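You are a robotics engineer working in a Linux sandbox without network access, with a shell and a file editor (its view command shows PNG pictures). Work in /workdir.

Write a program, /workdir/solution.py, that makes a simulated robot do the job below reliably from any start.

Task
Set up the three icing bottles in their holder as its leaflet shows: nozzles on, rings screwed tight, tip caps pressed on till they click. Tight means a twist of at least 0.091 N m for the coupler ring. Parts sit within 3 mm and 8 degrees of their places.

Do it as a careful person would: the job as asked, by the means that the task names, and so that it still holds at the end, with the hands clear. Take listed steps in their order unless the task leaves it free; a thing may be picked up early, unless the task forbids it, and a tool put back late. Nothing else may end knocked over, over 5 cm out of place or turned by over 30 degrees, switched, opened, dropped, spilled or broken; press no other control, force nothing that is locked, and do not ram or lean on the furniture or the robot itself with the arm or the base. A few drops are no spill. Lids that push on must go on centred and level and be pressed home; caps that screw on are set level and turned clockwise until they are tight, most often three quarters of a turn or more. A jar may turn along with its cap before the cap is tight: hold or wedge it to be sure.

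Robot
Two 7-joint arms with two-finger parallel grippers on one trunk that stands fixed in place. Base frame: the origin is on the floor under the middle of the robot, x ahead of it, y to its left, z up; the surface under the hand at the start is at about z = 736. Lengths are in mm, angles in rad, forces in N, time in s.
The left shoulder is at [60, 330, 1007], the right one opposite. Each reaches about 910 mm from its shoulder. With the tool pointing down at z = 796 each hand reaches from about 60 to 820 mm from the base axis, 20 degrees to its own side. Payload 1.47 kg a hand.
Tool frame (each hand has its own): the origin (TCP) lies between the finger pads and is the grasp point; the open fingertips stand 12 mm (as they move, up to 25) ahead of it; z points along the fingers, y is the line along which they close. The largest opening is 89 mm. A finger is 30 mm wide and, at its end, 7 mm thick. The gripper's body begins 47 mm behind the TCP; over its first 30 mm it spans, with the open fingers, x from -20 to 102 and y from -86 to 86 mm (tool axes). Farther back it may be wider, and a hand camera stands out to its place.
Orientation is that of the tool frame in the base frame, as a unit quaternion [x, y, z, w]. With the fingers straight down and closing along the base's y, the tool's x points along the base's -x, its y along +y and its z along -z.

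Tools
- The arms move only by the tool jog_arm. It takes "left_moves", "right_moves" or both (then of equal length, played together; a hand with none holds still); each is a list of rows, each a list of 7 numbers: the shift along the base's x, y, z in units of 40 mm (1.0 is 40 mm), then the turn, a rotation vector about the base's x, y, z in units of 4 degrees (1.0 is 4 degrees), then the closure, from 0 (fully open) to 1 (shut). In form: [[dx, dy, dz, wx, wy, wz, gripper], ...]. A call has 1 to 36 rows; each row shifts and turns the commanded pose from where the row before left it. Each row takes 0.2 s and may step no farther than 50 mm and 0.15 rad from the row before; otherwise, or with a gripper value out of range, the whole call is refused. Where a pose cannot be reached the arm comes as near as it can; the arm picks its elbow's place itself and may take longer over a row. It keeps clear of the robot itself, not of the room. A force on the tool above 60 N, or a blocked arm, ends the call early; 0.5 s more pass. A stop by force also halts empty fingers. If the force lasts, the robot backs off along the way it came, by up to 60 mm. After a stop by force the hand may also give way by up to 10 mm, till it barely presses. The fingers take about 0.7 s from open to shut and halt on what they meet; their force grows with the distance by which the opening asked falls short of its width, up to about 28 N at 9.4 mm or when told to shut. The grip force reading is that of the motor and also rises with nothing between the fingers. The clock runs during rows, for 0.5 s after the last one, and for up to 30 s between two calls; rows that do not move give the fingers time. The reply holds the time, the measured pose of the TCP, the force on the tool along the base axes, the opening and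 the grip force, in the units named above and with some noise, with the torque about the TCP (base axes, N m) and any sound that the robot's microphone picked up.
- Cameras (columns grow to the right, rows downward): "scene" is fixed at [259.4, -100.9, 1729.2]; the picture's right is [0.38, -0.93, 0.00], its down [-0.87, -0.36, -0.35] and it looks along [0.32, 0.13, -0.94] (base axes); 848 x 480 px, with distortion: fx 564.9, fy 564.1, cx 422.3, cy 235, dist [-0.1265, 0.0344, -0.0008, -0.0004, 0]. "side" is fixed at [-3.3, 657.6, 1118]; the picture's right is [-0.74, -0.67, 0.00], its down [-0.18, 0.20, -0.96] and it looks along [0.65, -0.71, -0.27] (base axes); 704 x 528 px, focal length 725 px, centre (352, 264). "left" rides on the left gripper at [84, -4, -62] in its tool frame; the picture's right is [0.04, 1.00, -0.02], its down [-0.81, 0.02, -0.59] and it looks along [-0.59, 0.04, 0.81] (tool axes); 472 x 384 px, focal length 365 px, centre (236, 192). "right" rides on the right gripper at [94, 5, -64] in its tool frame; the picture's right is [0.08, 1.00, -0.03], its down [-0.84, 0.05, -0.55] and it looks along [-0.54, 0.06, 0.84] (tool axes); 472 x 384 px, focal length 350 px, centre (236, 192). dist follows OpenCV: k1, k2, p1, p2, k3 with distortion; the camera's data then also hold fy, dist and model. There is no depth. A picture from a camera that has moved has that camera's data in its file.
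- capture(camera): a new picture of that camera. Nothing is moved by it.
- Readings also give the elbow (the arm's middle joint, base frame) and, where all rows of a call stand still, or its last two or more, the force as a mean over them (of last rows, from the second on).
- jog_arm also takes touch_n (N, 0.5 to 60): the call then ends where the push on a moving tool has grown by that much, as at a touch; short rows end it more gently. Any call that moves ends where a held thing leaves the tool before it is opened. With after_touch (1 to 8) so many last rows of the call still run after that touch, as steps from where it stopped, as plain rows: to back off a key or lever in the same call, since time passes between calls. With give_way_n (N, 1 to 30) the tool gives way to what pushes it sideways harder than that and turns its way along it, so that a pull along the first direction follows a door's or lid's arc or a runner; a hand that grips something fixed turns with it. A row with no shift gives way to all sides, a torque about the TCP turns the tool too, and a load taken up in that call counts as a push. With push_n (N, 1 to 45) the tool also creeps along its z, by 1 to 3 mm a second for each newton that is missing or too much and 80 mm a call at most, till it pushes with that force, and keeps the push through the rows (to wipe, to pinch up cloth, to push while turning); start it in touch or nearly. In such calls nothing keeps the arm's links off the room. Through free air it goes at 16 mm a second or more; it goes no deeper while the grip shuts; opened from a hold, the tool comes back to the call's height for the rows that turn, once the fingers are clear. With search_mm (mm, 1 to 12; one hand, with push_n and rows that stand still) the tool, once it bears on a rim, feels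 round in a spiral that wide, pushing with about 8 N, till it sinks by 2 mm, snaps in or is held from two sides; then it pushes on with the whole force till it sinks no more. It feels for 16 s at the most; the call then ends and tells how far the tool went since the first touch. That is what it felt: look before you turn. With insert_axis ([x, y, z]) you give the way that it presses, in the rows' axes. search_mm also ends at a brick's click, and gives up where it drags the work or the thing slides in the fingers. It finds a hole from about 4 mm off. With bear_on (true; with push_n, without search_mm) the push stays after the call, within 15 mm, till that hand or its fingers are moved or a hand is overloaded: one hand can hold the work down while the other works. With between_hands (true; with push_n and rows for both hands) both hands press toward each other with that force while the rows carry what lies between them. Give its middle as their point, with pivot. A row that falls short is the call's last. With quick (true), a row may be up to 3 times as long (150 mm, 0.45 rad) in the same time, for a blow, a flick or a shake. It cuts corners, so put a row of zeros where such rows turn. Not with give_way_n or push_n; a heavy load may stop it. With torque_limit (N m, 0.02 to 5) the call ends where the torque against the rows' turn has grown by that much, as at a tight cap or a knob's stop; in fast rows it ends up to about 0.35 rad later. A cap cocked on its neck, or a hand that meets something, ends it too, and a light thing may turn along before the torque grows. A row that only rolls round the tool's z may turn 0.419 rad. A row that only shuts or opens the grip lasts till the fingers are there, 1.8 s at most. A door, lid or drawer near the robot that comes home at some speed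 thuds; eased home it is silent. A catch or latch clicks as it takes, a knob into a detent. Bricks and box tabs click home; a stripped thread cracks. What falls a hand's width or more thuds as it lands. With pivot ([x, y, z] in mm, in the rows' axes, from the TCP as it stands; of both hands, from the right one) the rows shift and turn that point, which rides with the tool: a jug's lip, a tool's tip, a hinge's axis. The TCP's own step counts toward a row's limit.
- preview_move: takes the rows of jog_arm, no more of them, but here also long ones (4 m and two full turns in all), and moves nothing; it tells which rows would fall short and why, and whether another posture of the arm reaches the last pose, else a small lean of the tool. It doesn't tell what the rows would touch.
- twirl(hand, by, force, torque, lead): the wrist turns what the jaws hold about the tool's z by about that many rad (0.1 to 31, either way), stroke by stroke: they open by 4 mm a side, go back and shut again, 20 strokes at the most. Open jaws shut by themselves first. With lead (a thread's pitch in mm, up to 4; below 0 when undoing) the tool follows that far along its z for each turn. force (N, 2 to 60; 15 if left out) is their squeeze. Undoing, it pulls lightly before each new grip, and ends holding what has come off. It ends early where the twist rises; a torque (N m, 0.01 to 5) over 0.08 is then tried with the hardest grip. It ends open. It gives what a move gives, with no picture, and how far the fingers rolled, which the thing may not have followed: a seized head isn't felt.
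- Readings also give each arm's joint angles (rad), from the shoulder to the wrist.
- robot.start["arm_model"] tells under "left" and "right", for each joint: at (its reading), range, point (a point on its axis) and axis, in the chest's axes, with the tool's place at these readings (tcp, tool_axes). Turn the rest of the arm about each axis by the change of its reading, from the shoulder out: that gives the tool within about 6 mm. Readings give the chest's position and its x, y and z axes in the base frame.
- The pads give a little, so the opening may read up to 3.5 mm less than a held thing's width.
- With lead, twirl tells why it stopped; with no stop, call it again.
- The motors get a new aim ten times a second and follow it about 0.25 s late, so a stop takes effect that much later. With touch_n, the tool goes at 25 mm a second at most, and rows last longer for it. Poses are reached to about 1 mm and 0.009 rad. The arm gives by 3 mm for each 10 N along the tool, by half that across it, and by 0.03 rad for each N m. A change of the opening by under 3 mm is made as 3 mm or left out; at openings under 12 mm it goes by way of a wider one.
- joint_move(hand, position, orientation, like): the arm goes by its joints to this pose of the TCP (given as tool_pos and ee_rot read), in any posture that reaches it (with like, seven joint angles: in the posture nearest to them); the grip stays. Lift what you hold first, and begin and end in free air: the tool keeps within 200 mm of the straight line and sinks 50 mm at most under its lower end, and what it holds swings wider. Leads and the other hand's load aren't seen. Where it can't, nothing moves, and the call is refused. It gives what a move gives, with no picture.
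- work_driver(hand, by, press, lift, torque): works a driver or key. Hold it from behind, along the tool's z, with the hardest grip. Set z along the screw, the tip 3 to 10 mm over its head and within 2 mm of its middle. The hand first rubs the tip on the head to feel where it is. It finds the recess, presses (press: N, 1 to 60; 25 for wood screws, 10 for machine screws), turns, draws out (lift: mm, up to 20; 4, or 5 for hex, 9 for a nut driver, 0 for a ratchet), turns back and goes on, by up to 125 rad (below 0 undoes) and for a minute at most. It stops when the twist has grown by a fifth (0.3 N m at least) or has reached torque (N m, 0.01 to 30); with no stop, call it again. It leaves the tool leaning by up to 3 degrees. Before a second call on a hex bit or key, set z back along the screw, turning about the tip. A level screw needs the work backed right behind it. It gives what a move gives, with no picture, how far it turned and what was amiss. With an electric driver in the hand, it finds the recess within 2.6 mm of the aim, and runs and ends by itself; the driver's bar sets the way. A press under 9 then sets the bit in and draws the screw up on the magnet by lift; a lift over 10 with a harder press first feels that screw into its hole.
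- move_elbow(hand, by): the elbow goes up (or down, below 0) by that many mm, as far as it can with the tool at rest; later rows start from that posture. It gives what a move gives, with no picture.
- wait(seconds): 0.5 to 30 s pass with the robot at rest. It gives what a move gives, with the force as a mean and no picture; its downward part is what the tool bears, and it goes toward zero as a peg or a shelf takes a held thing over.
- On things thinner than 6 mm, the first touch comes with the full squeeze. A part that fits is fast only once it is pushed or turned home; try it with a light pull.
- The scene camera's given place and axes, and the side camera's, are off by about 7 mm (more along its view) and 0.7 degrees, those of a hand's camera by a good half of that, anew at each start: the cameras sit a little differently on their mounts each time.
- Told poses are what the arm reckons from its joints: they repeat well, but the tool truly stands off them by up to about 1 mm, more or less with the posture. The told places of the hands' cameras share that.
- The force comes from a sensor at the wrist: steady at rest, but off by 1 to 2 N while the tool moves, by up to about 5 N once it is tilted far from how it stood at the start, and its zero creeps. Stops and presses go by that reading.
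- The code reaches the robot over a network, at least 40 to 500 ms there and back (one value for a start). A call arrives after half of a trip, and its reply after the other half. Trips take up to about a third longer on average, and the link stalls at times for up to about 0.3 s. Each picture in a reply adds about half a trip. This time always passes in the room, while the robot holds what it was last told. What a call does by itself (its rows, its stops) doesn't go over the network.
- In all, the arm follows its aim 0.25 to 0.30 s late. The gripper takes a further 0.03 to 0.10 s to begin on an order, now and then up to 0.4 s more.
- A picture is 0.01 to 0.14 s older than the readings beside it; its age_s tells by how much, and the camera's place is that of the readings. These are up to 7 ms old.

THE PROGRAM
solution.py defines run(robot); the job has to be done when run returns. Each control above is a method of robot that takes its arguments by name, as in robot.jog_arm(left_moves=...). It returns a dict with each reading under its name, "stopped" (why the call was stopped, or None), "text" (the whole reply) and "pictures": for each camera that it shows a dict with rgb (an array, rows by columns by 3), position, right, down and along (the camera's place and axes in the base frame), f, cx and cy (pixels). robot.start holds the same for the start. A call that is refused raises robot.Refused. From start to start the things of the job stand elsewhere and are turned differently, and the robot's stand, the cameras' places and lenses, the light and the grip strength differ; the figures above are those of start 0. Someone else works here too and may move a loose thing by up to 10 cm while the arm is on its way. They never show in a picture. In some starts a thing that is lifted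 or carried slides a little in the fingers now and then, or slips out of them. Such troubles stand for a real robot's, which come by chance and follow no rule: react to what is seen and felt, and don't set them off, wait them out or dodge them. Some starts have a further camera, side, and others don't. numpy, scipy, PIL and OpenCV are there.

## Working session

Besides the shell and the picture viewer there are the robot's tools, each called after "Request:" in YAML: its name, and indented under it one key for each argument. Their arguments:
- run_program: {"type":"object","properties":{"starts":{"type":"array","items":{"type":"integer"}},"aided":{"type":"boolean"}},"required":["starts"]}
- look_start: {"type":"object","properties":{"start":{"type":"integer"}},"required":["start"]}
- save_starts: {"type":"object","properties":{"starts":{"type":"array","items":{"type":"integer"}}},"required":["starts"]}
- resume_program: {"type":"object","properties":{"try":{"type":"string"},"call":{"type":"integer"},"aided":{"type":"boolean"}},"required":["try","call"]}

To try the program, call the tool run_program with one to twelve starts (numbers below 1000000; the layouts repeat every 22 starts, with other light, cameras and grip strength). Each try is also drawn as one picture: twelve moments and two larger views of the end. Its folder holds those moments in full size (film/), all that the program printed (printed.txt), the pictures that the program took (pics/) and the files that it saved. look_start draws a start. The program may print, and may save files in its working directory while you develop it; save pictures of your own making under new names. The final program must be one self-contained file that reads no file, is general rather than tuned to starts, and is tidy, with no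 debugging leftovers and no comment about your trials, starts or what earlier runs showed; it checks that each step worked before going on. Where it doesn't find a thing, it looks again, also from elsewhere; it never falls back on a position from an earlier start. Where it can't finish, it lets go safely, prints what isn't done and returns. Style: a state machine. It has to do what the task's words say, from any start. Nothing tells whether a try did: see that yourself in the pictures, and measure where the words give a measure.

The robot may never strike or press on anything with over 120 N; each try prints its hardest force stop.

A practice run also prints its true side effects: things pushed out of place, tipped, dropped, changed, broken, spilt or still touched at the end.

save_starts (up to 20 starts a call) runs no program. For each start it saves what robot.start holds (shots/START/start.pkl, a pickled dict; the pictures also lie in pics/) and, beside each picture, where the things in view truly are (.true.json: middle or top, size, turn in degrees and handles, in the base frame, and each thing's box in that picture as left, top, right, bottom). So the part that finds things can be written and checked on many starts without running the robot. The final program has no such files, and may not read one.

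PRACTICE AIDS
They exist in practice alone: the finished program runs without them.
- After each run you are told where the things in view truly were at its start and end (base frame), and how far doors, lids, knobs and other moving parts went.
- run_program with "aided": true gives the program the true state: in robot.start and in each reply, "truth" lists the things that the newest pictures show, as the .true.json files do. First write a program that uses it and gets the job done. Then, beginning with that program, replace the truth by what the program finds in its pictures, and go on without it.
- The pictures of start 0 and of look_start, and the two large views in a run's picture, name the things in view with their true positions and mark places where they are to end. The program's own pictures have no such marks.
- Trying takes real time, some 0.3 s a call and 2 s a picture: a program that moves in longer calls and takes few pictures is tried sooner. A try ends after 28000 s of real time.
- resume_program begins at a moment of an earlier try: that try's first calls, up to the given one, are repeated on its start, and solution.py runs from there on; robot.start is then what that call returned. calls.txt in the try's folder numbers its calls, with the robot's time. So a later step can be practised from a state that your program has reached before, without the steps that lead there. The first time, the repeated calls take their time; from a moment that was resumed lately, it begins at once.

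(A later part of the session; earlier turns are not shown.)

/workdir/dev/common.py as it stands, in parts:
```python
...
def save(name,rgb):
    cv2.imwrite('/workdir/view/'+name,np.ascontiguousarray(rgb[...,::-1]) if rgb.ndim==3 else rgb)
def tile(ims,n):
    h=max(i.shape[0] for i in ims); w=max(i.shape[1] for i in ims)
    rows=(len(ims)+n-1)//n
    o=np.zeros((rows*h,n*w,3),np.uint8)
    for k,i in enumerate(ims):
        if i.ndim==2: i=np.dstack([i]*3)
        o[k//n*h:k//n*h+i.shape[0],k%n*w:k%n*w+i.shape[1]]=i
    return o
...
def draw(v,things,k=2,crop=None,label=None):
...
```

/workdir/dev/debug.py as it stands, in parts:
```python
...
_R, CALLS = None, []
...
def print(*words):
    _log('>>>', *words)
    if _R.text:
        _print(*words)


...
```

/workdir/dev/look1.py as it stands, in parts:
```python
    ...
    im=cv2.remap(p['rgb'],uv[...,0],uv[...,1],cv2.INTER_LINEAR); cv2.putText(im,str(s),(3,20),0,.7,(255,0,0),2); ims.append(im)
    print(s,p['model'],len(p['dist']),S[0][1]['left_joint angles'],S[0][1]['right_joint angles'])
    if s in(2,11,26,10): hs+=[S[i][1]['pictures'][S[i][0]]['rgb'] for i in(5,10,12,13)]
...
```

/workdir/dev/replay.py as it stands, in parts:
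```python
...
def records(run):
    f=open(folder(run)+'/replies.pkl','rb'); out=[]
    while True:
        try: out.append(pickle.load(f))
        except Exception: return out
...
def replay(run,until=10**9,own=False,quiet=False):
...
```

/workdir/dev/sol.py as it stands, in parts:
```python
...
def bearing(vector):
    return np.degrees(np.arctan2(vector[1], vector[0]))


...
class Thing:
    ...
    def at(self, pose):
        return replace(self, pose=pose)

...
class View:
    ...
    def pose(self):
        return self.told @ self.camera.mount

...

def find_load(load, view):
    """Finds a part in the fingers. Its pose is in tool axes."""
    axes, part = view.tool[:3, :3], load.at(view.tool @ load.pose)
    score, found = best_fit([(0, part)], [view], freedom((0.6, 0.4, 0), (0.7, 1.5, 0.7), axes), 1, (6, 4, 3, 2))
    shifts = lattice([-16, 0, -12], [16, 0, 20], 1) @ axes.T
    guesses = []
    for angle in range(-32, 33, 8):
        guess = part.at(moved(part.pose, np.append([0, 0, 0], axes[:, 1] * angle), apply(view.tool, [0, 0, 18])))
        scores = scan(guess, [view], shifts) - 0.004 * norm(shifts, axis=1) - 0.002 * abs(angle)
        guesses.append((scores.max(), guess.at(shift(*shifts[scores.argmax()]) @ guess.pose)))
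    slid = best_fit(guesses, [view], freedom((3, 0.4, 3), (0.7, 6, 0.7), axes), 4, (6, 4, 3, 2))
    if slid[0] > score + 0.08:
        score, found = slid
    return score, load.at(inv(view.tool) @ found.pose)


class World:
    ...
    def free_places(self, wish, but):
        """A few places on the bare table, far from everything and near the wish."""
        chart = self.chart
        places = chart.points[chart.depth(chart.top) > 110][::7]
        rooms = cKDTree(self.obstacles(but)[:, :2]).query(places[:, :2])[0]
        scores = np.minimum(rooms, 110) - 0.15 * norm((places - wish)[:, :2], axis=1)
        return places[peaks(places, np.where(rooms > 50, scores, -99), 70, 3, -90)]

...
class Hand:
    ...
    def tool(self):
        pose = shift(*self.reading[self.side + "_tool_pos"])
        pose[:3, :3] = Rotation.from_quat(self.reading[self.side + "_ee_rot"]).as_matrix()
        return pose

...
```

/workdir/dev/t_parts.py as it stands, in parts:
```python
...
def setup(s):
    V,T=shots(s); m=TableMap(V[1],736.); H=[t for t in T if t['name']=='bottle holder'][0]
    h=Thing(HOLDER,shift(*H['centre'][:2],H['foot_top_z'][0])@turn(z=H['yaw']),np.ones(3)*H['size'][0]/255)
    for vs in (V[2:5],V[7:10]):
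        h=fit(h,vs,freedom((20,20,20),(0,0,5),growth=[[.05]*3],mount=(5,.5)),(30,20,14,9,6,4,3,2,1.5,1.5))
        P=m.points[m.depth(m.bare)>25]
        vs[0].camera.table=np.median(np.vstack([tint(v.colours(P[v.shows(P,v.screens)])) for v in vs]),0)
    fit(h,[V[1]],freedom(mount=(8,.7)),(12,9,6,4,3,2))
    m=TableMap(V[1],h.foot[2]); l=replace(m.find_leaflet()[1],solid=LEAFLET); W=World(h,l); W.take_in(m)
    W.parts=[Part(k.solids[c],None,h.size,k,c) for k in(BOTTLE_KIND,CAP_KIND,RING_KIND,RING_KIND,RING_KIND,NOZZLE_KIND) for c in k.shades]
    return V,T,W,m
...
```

```bash
cd /workdir && cut -c1-210 runs/012_start8/log.txt
```

```text
[0 #0] OVERVIEW
[7 #3] CALIBRATE
[29 #15]   track holder 0.78 by [-13.2   1.7  -7.5   0.    0.    0.7] err [-2.   0.3 -3.6] tilt 0/0
[50 #28]   holder err [-0.2 -0.1 -0.1] tilt 0/0 0.957
[50 #28] READ
[62 #34] SEARCH
[80 #44]   stereo [610.8 184.9 747.2]
[80 #44]   found blue bottle 0.88 err [-0.4 -0.1  0.3] tilt 0/0 
[80 #44]   found green bottle 0.93 err [-0.1  0.8  0.3] tilt 0/0 
[99 #50]   stereo [733.3  77.4 747.2]
[99 #50]   found pink bottle 0.86 err [0.1 0.2 0.6] tilt 0/0 
[119 #58]   stereo [ 533.3 -332.6  747.2]
[119 #58]   found blue cap 0.83 err [-0.   0.1 -0.8] tilt 0/0 
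[119 #58]   found green cap 0.86 err [-0.4 -0.4 -0.2] tilt 0/0 
[119 #58]   found pink cap 0.85 err [ 0.6 -0.2  0.2] tilt 0/0 
[119 #58]   found white ring 0.79 err [-0.3  0.1  0.8] tilt 0/0 
[119 #58]   found white ring 0.71 err [-0.2 -0.2 -0.2] tilt 16/21 doubtful
[119 #58]   found black nozzle 0.81 err [ 0.3  1.1 -0.1] tilt 0/0 
[119 #58]   found gold nozzle 0.78 err [-0.1  0.1 -0.9] tilt 1/0 
[119 #58]   found silver nozzle 0.86 err [-0.7 -0.2 -0.7] tilt 0/0 
[134 #64]   stereo [ 695.8 -440.1  747.2]
[134 #64]   found white ring 0.77 err [-0.3  0.   0.8] tilt 0/0 
[134 #64]   search cpu 22
[134 #64] STUDY
[152 #75]   found white ring 0.74 err [-0.1  0.1  0.3] tilt 21/21 doubtful
[152 #75] TAKE green bottle left lean 12 cost 8 socket 0 
[166 #82]   track green bottle 0.93 by [ 0.  -0.3  0.6 -0.   0.  -0.5] err [-0.1  0.5  0.9] tilt 0/0
[172 #84]   track green bottle 0.87 by [ 0.1 -0.1 -0.4 -0.   0.  -0.1] err [-0.   0.3  0.5] tilt 0/0
[178 #87] PUT_ON
[184 #91]   load 0.76 by [-1.  -0.1  2.1  0.1  0.3  0.1] err [-0.8  0.3 -1.8] tilt 0/0 open 40.0
[184 #91]   track holder 0.78 by [ 0.4  0.1  0.   0.   0.  -0.1] err [ 0.2  0.  -0.1] tilt 0/0
[187 #93]   load 0.72 by [-0.1 -0.3 -0.   0.1 -0.1  0. ] err [-0.6  0.6 -1.6] tilt 0/0 open 40.0
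[187 #93]   track holder 0.73 by [ 0.2 -0.1  0.   0.   0.  -0. ] err [ 0.4 -0.  -0.1] tilt 0/0
[191 #94]   touch 4 left [ -0.4   0.2 -10.9] F [-0.1 -0.1 -0.2]
[195 #97] CHECK
[195 #98]   track green bottle 0.90 by [ 0.3 -1.1  0.8 -0.7 -0.5  0.4] err [-0.2  0.3  0.6] tilt 1/0
[195 #98] TAKE pink bottle left lean 12 cost 8 socket 2 
[199 #101]   track pink bottle 0.83 by [ 0.  -0.3 -0.5  0.   0.   0.7] err [ 0.1 -0.1  0.1] tilt 0/0
[205 #103]   track pink bottle 0.83 by [ 0.3  0.1  0.1 -0.   0.   0.3] err [0.4 0.  0.2] tilt 0/0
[211 #106] PUT_ON
[216 #110]   load 0.74 by [-0.5 -0.4  1.8  0.3  0.6  0.1] err [-0.2  0.7 -2.2] tilt 1/0 open 40.0
[216 #110]   track holder 0.86 by [-0.9  0.5  0.   0.   0.   0.1] err [-0.5  0.4 -0.1] tilt 0/0
[218 #112]   load 0.77 by [ 0.1  0.5  0.  -0.   0.2  0.1] err [-0.5  0.1 -1.6] tilt 0/0 open 40.0
[218 #112]   track holder 0.80 by [ 0.  -0.2  0.   0.   0.  -0. ] err [-0.5  0.2 -0.1] tilt 0/0
[222 #113]   touch 4 left [ -0.    0.1 -10.4] F [ 0.  -0.8  0. ]
[226 #116] CHECK
[226 #117]   track pink bottle 0.89 by [ 0.9 -1.   0.5 -0.6 -0.2  0.6] err [0.1 0.4 0.3] tilt 1/0
[226 #117] TAKE blue bottle left lean 0 cost 1 socket 1 
[232 #120]   track blue bottle 0.93 by [ 0.1  0.2  0.4  0.  -0.   0.5] err [-0.3  0.1  0.8] tilt 0/0
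[238 #122]   track blue bottle 0.88 by [-0.   0.1 -0.8 -0.  -0.  -0.1] err [-0.3  0.2 -0. ] tilt 0/0
[243 #125] PUT_ON
[248 #129]   load 0.68 by [-0.1  0.1  1.3 -0.4  0.8 -0.1] err [-1.3  1.5 -1.5] tilt 1/0 open 40.0
[248 #129]   track holder 0.78 by [ 0.1  0.1  0.   0.   0.  -0.1] err [-0.4  0.3 -0.1] tilt 0/0
[250 #131]   load 0.68 by [ 0.1  0.1 -0.  -0.2  0.3  0.1] err [-0.6  1.5 -1.6] tilt 1/0 open 40.0
[250 #131]   track holder 0.74 by [ 0.1 -0.1  0.   0.   0.   0. ] err [-0.4  0.2 -0.1] tilt 0/0
[254 #132]   touch 4 left [ -0.3   0.2 -11.5] F [ 0.  -0.2  0. ]
[258 #135] CHECK
[258 #136]   track blue bottle 0.84 by [ 1.2 -2.   1.  -0.9 -0.9  0. ] err [ 0.4 -0.2  0.8] tilt 1/0
[258 #136] TAKE black nozzle right lean 0 cost 0 socket 2 
[270 #143]   track black nozzle 0.89 by [-0.7 -0.7 -1.4 -0.  -0.   0.1] err [-0.4  0.4 -1.5] tilt 0/0
[274 #145]   track black nozzle 0.85 by [-0.5  0.1 -0.7  0.  -0.  -0.2] err [-0.9  0.5 -2.3] tilt 0/0
[280 #148] PUT_ON
[286 #152]   load 0.69 by [-0.8  0.1 -1.1  0.3 -5.5  0. ] err [-0.6 -0.3 -1.1] tilt 6/0 open 16.4
[286 #152]   track pink bottle 0.80 by [-0.2 -0.7  0.   0.   0.   1.3] err [-0.6  0.2 -0.2] tilt 0/0
[288 #154]   load 0.66 by [-0.  -0.3 -0.   0.2 -0.1  0. ] err [-0.1 -0.7 -1.1] tilt 0/5 open 16.4
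[288 #154]   track pink bottle 0.74 by [-0.   0.   0.   0.   0.   1.2] err [-0.6  0.3 -0.2] tilt 0/0
[291 #155]   touch 4 left [ -0.1  -0.2 -12.1] F [-0.4 -0.4  0.8]
[295 #158] CHECK
[295 #159]   track black nozzle 0.72 by [-0.2  0.2 -0.2 -0.1  1.   0.1] err [-0.5 -0.5 -0.6] tilt 1/0
[295 #159] TAKE silver nozzle right lean 0 cost 0 socket 1 
[299 #162]   track silver nozzle 0.68 by [-0.4  0.  -0.3  0.  -0.  -0. ] err [-1.1 -0.2 -1. ] tilt 0/0
[304 #164]   track silver nozzle 0.70 by [-0.5 -0.  -0.8 -0.  -0.  -0.2] err [-1.6 -0.2 -1.8] tilt 0/0
[309 #167] PUT_ON
[316 #171]   load 0.73 by [-0.1  0.2 -0.   0.1  0.  -0. ] err [-1.3 -0.6 -2. ] tilt 0/1 open 16.7
[316 #171]   track blue bottle 0.74 by [-0.5 -1.   0.   0.   0.   1.1] err [-0.6 -0.  -0.2] tilt 0/0
[318 #173]   load 0.67 by [ 0.1 -0.2 -0.   0.1 -0.1  0. ] err [-1.8 -0.6 -1.5] tilt 0/1 open 16.7
[318 #173]   track blue bottle 0.71 by [0.1 0.  0.  0.  0.  1.2] err [-0.5  0.  -0.2] tilt 0/0
[321 #174]   touch 4 left [ -0.2  -0.1 -10.7] F [-0.1 -0.3  1.2]
[325 #177] CHECK
[325 #178]   track silver nozzle 0.90 by [ 0.8  0.2  0.1  0.1 -0.2 -0.3] err [ 0.2  0.2 -0.3] tilt 0/0
[325 #178] TAKE gold nozzle right lean 0 cost 0 socket 0 
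[329 #181]   track gold nozzle 0.63 by [-1.  -0.4 -0.7  0.  -0.   0.2] err [-1.1 -0.3 -1.7] tilt 1/0
[333 #183]   track gold nozzle 0.64 by [-0.2 -0.1 -0.4  0.   0.  -0.1] err [-1.3 -0.5 -2.1] tilt 1/0
[339 #186] PUT_ON
[345 #190]   load 0.63 by [-0.4 -0.  -0.  -0.1 -0.2 -0. ] err [-2.1 -0.6 -1.5] tilt 0/1 open 16.4
[345 #190]   track green bottle 0.76 by [ 0.4 -1.2  0.   0.   0.   1.6] err [-0.4 -0.1 -0.2] tilt 0/0
[347 #192]   load 0.57 by [-0.  -0.1 -0.  -0.1 -0.  -0. ] err [-1.9 -0.3 -1.4] tilt 0/1 open 16.4
[347 #192]   track green bottle 0.74 by [0.  0.  0.  0.  0.  1.6] err [-0.3 -0.1 -0.2] tilt 0/0
[350 #193]   touch 4 left [ -0.   -0.4 -10.5] F [ 0.  -0.2  0.7]
[354 #196] CHECK
[354 #197]   track gold nozzle 0.79 by [-0.3 -0.5 -0.2 -0.4 -0.1 -0.1] err [-0.6 -0.4 -0.5] tilt 0/0
[354 #197]   choose cpu 11
[354 #197] TAKE white ring right lean 0 cost 0 socket 0 
[371 #201]   track white ring 0.86 by [-0.2 -0.3  0.   0.  -0.   0.2] err [-0.5 -0.2  0.8] tilt 0/0
[376 #203]   track white ring 0.84 by [-0.5  0.  -1.  -0.   0.  -0.2] err [-1.  -0.2 -0.2] tilt 0/0
[381 #206] PUT_ON
[386 #210]   load 0.42 by [ 0.5 -0.1 -0.  -0.1  0.3 -0. ] err [-0.2  0.2 -0.4] tilt 1/0 open 29.4
[386 #210]   track green bottle 0.71 by [0.2 0.1 0.  0.  0.  2. ] err [-0.2  0.  -0.2] tilt 0/0
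[388 #212]   load 0.48 by [-0.4  0.4  0.   0.  -0.3 -0. ] err [-1.  -0.2 -0.8] tilt 0/0 open 29.4
[388 #212]   track green bottle 0.71 by [0. 0. 0. 0. 0. 2.] err [-0.1  0.  -0.2] tilt 0/0
[393 #213]   touch 4 left [  0.2   0.2 -10.6] F [ 0.  -0.5  1.1]
[397 #216] CHECK
[397 #217]   track white ring 0.53 by [-0.2 -0.2 -0.2  1.1 -0.1 -0.1] err [-0.3  0.7  0.9] tilt 1/0
[397 #217] SCREW
[403 #220]   track green bottle 0.68 by [ 0.  -0.3  0.   0.   0.  -1.5] err [-0.1  0.7 -0.2] tilt 0/0
[418 #223]   turn -280 lim 0.08 stop False z 849.2 M [0.11, 0.07, 0.01] F [0.1, 0.0, 3.2] open 30.4
[436 #227]   turn -280 lim 0.08 stop True z 849.0 M [0.1, 0.01, -0.03] F [-0.1, 0.1, 1.8] open 29.4
[442 #230]   turn -40 lim 0.18 stop True z 849.0 M [0.06, 0.0, 0.08] F [0.1, -0.1, 0.5] open 30.1
[445 #232] CHECK
[445 #233]   track white ring 0.53 by [-0.4  1.4  0.   0.6  0.2 -0.2] err [-0.4  1.1 -0.2] tilt 1/0
[445 #233]   choose cpu 6
[445 #233] TAKE white ring right lean 0 cost 0 socket 1 
[456 #236]   track white ring 0.82 by [ 0.1 -0.3  0.1 -0.   0.  -0.4] err [-0.3 -0.2  0.9] tilt 0/0
[460 #238]   track white ring 0.75 by [-0.7  0.1 -1.5  0.   0.  -0.4] err [-1.  -0.2 -0.6] tilt 0/0
[466 #241] PUT_ON
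[472 #245]   load 0.52 by [ 0.4  0.1 -0.   0.1  0.2  0. ] err [-0.8 -0.4 -1.4] tilt 0/0 open 30.4
[472 #245]   track blue bottle 0.70 by [0.2 0.2 0.  0.  0.  1. ] err [-0.3  0.2 -0.2] tilt 0/0
[474 #247]   load 0.48 by [-0.7  0.   0.   0.1 -0.2  0. ] err [-1.4 -0.8 -1.4] tilt 0/0 open 30.4
[474 #247]   track blue bottle 0.67 by [-0.  -0.3  0.   0.   0.   0.5] err [-0.3 -0.1 -0.2] tilt 0/0
[479 #248]   touch 4 left [  0.4  -0.6 -10. ] F [ 0.  -0.3  0.7]
[483 #251] CHECK
[483 #252]   track white ring 0.53 by [ 0.   1.8  0.   0.5  0.4 -0. ] err [-0.2  0.6  1.2] tilt 1/0
[483 #252] SCREW
[490 #255]   track blue bottle 0.63 by [0.3 1.9 0.  0.  0.  0.8] err [ 0.   0.8 -0.2] tilt 0/0
[506 #258]   turn -280 lim 0.08 stop False z 849.2 M [-0.03, 0.2, 0.02] F [-0.2, -1.4, 3.7] open 30.4
[523 #262]   turn -280 lim 0.08 stop True z 845.8 M [-0.05, 0.04, -0.07] F [-0.3, -1.9, 2.3] open 30.1
[530 #265]   turn -40 lim 0.18 stop True z 845.9 M [0.08, 0.02, 0.09] F [0.1, -0.9, 0.9] open 30.1
[533 #267] CHECK
[533 #268]   track white ring 0.42 by [ 0.  -1.   0.5 -0.8 -0.3 -0.3] err [-0.  -0.1  0.3] tilt 1/0
[533 #268] TAKE white ring right lean 0 cost 26 socket 2 
[542 #271]   track white ring 0.80 by [-0.3 -0.4  0.1 -0.4  0.6  0. ] err [-0.3 -0.2  0.4] tilt 21/21
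[547 #273]   track white ring 0.75 by [-0.8 -0.3 -1.2 -0.2 -0.1  0. ] err [-1.1 -0.6 -0.8] tilt 21/21
[550 #274]   touch 5 left [ 0.  -1.8 -6.1] F [ 0.1 -0.3  1.5]
[550 #274] >>> take: the fingers met something on their way to the white ring
[550 #274] RECOVER
[551 #275] SEARCH
[564 #283]   stereo [ 538.9 -249.6  747.2]
[564 #283]   found white ring 0.70 err [-0.1 -0.  -0.1] tilt 16/21 doubtful
[564 #283] STUDY
[582 #294]   found white ring 0.73 err [0.  0.1 0.3] tilt 21/21 doubtful
[582 #294] TAKE white ring right lean -45 cost 29 socket 2 
[597 #299]   track white ring 0.76 by [ 0.   1.1 -0.5  0.3 -0.2 -0. ] err [ 0.   1.1 -0.1] tilt 21/21
[602 #301]   track white ring 0.70 by [ 0.   0.2 -0.3 -0.3  0.1  0. ] err [ 0.   1.4 -0.4] tilt 21/21
[607 #304] PUT_ON
[611 #305] >>> put_on: a move was refused (it found no way there; nothing moved)
[611 #305] RECOVER
[613 #306] PUT_ON
[618 #309]   load 0.68 by [-0.2  0.1 -0.  -0.   0.3  0. ] err [ 1.5 -0.6 -0.3] tilt 0/0 open 29.4
[618 #309]   track pink bottle 0.65 by [ 2.3 -0.6  0.   0.   0.  -1.5] err [ 1.7 -1.4 -0.2] tilt 0/0
[621 #311]   load 0.71 by [ 0.4 -0.1  0.  -0.1 -0.4  0.1] err [ 1.  -0.5 -0.2] tilt 0/0 open 29.4
[621 #311]   track pink bottle 0.58 by [-0.1  0.1  0.   0.   0.  -1.7] err [ 1.6 -1.3 -0.2] tilt 0/0
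[625 #312]   touch 4 left [ -0.4  -0.6 -15.7] F [0.5 0.7 1.8]
[642 #313]   ! jog_arm the right tool went since the first touch: [-4.4, 0.8, 0.1]
[642 #313] >>> put_on: the white ring did not go into its seat (+4 mm)
[642 #313] RECOVER
[644 #314] PUT_ASIDE
[644 #315]   load 0.70 by [-0.4  0.3 -0.1 -0.   0.6  0. ] err [ 1.1 -1.1 -0.6] tilt 0/0 open 29.4
[644 #315] >>> put_aside: there is no place to put the white ring down
[644 #315] RECOVER
[646 #316] PUT_ASIDE
[646 #317]   load 0.79 by [ 0.  -0.1 -0.   0.1  0.1 -0.1] err [ 1.  -0.3 -0.5] tilt 1/0 open 29.4
[646 #317] >>> put_aside: there is no place to put the white ring down
[646 #317] RECOVER
[647 #318] PUT_ASIDE
[647 #319]   load 0.77 by [ 0.3 -0.2  0.   0.1 -0.2 -0.1] err [ 0.7 -0.1 -0.6] tilt 0/0 open 29.4
[647 #319] >>> put_aside: there is no place to put the white ring down
[647 #319] RECOVER
[649 #320] PUT_ASIDE
[649 #321]   load 0.80 by [ 0.1  0.  -0.   0.   0.2 -0. ] err [ 0.7 -0.2 -0.6] tilt 1/0 open 29.4
[649 #321] >>> put_aside: there is no place to put the white ring down
[649 #321] RECOVER
[650 #322] PUT_ASIDE
[650 #323]   load 0.79 by [ 0.1 -0.  -0.   0.   0.2 -0. ] err [ 0.7 -0.2 -0.7] tilt 1/0 open 29.4
[650 #323] >>> put_aside: there is no place to put the white ring down
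[650 #323] RECOVER
[652 #324] FINISH
[656 #325]   touch 4 left [  -1.2   -0.5 -135. ] F [1.5 0.7 1.9]
[663 #329] >>> Not done: the green bottle has no cap; the blue bottle has no cap; the pink bottle has no ring.
[663 #329] END cpu 68
```

```bash
cd /workdir/dev && cat > t9.py <<'E'
from replay import *; from common import *
import pprint
R=records('012_start8')
for k,(n,a,r) in enumerate(R):
    if isinstance(r,str): print(k,n,a,r); print(R[k-1][2]['right_joint angles'],R[k-1][2]['right_tool_pos']); print(R[k+1][0],R[k+2][:2])
m=replay('012_start8',317,quiet=True); J=m._JOB; W=J.world
print([ (t['name'],t['centre'],t.get('size'),t.get('yaw'),t.get('foot_top_z')) for t in R[273][2]['truth']])
for b in W.boards: print(b.middle,b.size*200,m.bearing(b.pose[:,0]))
ims=[]
for c in m.CALLS:
    if c[1]=='track' and c[0] in(271,273,301,309,311): ims.append(draw(c[2][1][-1],[c[4][1]]+W.boards,1.5))
ims.append(draw(m.frames['put_aside']['view'] if 'put_aside' in m.frames and 'view' in m.frames['put_aside'] else m.CALLS[-1][2][1],[],1.5))
save('a.png',tile(ims,3))
p=J.plan; print(p.tips, W.free_places(p.hand.chain.shoulder*[1,.6,0]+[430,0,0],[p.part]))
E
python3 t9.py
```

```text
306 joint_move {'hand': 'right', 'position': [503.45647878289327, 45.95925594787167, 992.1942137900381], 'like': [0.9781748513149582, 0.7648977566690397, -0.00981646622532188, 0.9882338728107637, -0.6386362778684177, 1.8447202735181436, -0.9916523357848328], 'orientation': [0.5259335992211284, 0.7595704311019776, -0.21784882970211417, 0.3146243741404734]} it found no way there; nothing moved
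[0.033, -0.045, -0.026, 2.086, 0.476, 1.038, 1.588] [539.3, -247.4, 992.0]
jog_arm ('joint_move', {'hand': 'right', 'position': [478.84595095235784, 26.311645800620887, 940.7319010146449], 'like': [0.9816439775655628, 0.2928026090236696, 0.0, 1.8900509439752071, -0.8868225229636906, 1.1486665024567113, -1.1133914658986535], 'orientation': [0.2654724050433945, 0.8849168281560432, -0.10996227060486911, 0.36654455179438306]})
end of record
[('bottle holder', [586.0, -50.0, 749.0], [246.0, 85.0, 33.0], 138.0, [732.0, 765.0]), ('green icing bottle', [641.0, -109.0, 790.0], [41.0, 41.0, 100.0], 45.0, [740.0, 840.0]), ('star nozzle', [641.0, -109.0, 847.0], [21.0, 21.0, 31.0], 71.0, [831.0, 863.0]), ('blue icing bottle', [581.0, -55.0, 790.0], [41.0, 41.0, 100.0], -45.0, [740.0, 840.0]), ('writing nozzle', [582.0, -56.0, 847.0], [21.0, 21.0, 31.0], 169.0, [831.0, 863.0]), ('pink icing bottle', [522.0, -1.0, 790.0], [41.0, 41.0, 100.0], -42.0, [740.0, 840.0]), ('leaf nozzle', [522.0, -1.0, 847.0], [21.0, 21.0, 31.0], 52.0, [831.0, 863.0]), ('coupler ring', [641.0, -109.0, 828.0], [30.0, 30.0, 15.0], 128.0, [821.0, 835.0]), ('green tip cap', [585.0, -246.0, 741.0], [20.0, 20.0, 18.0], -111.0, [732.0, 750.0]), ('coupler ring', [581.0, -55.0, 828.0], [30.0, 30.0, 15.0], 78.0, [821.0, 835.0]), ('blue tip cap', [637.0, -410.0, 749.0], [20.0, 20.0, 18.0], 127.0, [740.0, 758.0]), ('coupler ring', [540.0, -249.0, 744.0], [30.0, 30.0, 15.0], -176.0, [730.0, 758.0]), ('pink tip cap', [494.0, -288.0, 749.0], [20.0, 20.0, 18.0], -17.0, [740.0, 758.0]), ('nozzle board', [576.0, -366.0, 736.0], [191.0, 201.0, 8.0], -103.0, [732.0, 740.0]), ('bottle leaflet', [910.0, -96.0, 865.0], [420.0, 193.0, 265.0], -95.0, [732.0, 997.0]), ('pink t-shirt', [563.0, 517.0, 764.0], None, None, None)]
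[ 575.5 -364.7  736.2] [188.1 198.5 200. ] 76.76345525185289
[658.7 158.1 736.2] [156.2 245.2 200. ] 79.19371113734478Traceback (most recent call last):
  File "/workdir/dev/t9.py", line 12, in <module>
    ims.append(draw(m.frames['put_aside']['view'] if 'put_aside' in m.frames and 'view' in m.frames['put_aside'] else m.CALLS[-1][2][1],[],1.5))
               ~~~~^^^^^^^^^^^^^^^^^^^^^^^^^^^^^^^^^^^^^^^^^^^^^^^^^^^^^^^^^^^^^^^^^^^^^^^^^^^^^^^^^^^^^^^^^^^^^^^^^^^^^^^^^^^^^^^^^^^^^^^^^^^^
  File "/workdir/dev/common.py", line 36, in draw
    im=cv2.resize(np.clip(v.image,0,255).astype(np.uint8),None,fx=k,fy=k,interpolation=cv2.INTER_CUBIC)
                          ^^^^^^^
AttributeError: 'list' object has no attribute 'image'
```

View /workdir/view/a.png

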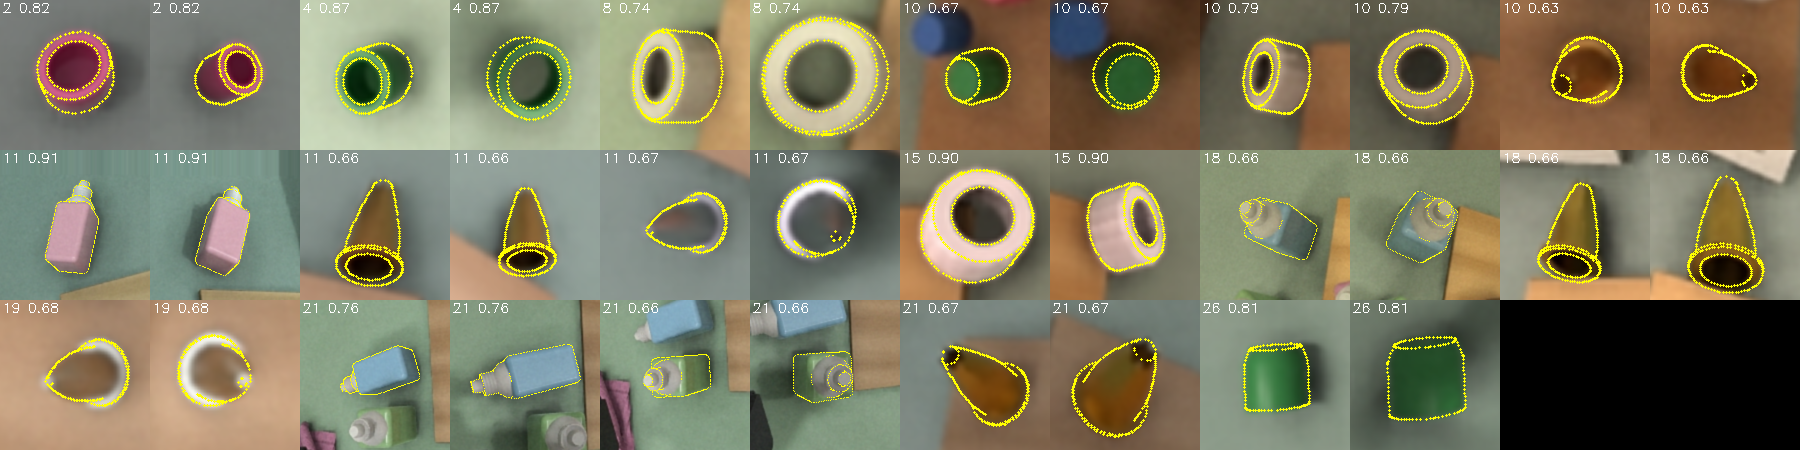

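```bash
cd /workdir/dev && cat > t9.py <<'E'
from replay import *; from common import *
R=records('012_start8')
m=replay('012_start8',317,quiet=True); J=m._JOB; W=J.world
ims=[]
for c in m.CALLS:
    if c[1]=='track' and c[0] in(271,273,301,309,311): ims.append(draw(c[2][1][-1],[c[4][1]]+W.boards,1.3))
    if c[1]=='find_load' and c[0]==315: v=c[2][1]; ims.append(draw(v,[c[4][1].at(v.tool@c[4][1].pose)]+J.socket.stack,1.3))
save('a.png',tile(ims,3))
p=J.plan; print(p.tips, W.free_places(p.hand.chain.shoulder*[1,.6,0]+[430,0,0],[p.part]))
for k in (274,): print(R[k][2]['text'][:900])
E
python3 t9.py
```

```text
end of record
[[ 3.4 19.8 19.4]
 [ 0.1 -1.  -2. ]] [[ 432.  -164.   732.2]
 [ 392.  -224.   732.2]
 [ 404.   -96.   732.2]]
time_s: 549.8
left_tool_pos: [280.3, 399.4, 1007.3]
left_ee_rot: [1.0, 0.0, 0.002, -0.004]
left_contact_force: [0.1, -0.5, -0.2]
left_moment: [0.08, 0.01, 0.0]
left_opening: 50.5
left_grasp_force: 0.1
left_joint angles: [-0.295, -0.899, -0.003, 2.627, -0.009, 1.408, -0.295]
left_elbow: [-127.9, 273.0, 1230.0]
right_tool_pos: [540.3, -241.9, 764.9]
right_ee_rot: [0.982, 0.044, -0.052, 0.175]
right_contact_force: [0.1, -0.3, 1.5]
right_moment: [0.07, 0.04, 0.0]
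right_opening: 39.1
right_grasp_force: 0.0
right_joint angles: [0.326, 0.508, -0.03, 1.972, -0.386, 0.895, 0.489]
right_elbow: [239.1, -271.0, 1238.1]
right joints allow a turn about the tool's z of: [3.491, -3.84]
chest position: [0.1, 0.1, 1007.0]
chest axes: [[1.0, 0.0, 0.0], [0.0, 1.0, 0.0], [0.0, 0.0, 1.0]]
stopped in row 7 (right hand): the force on the tool changed by as much as was asked; the commanded pose now lies on the r
```

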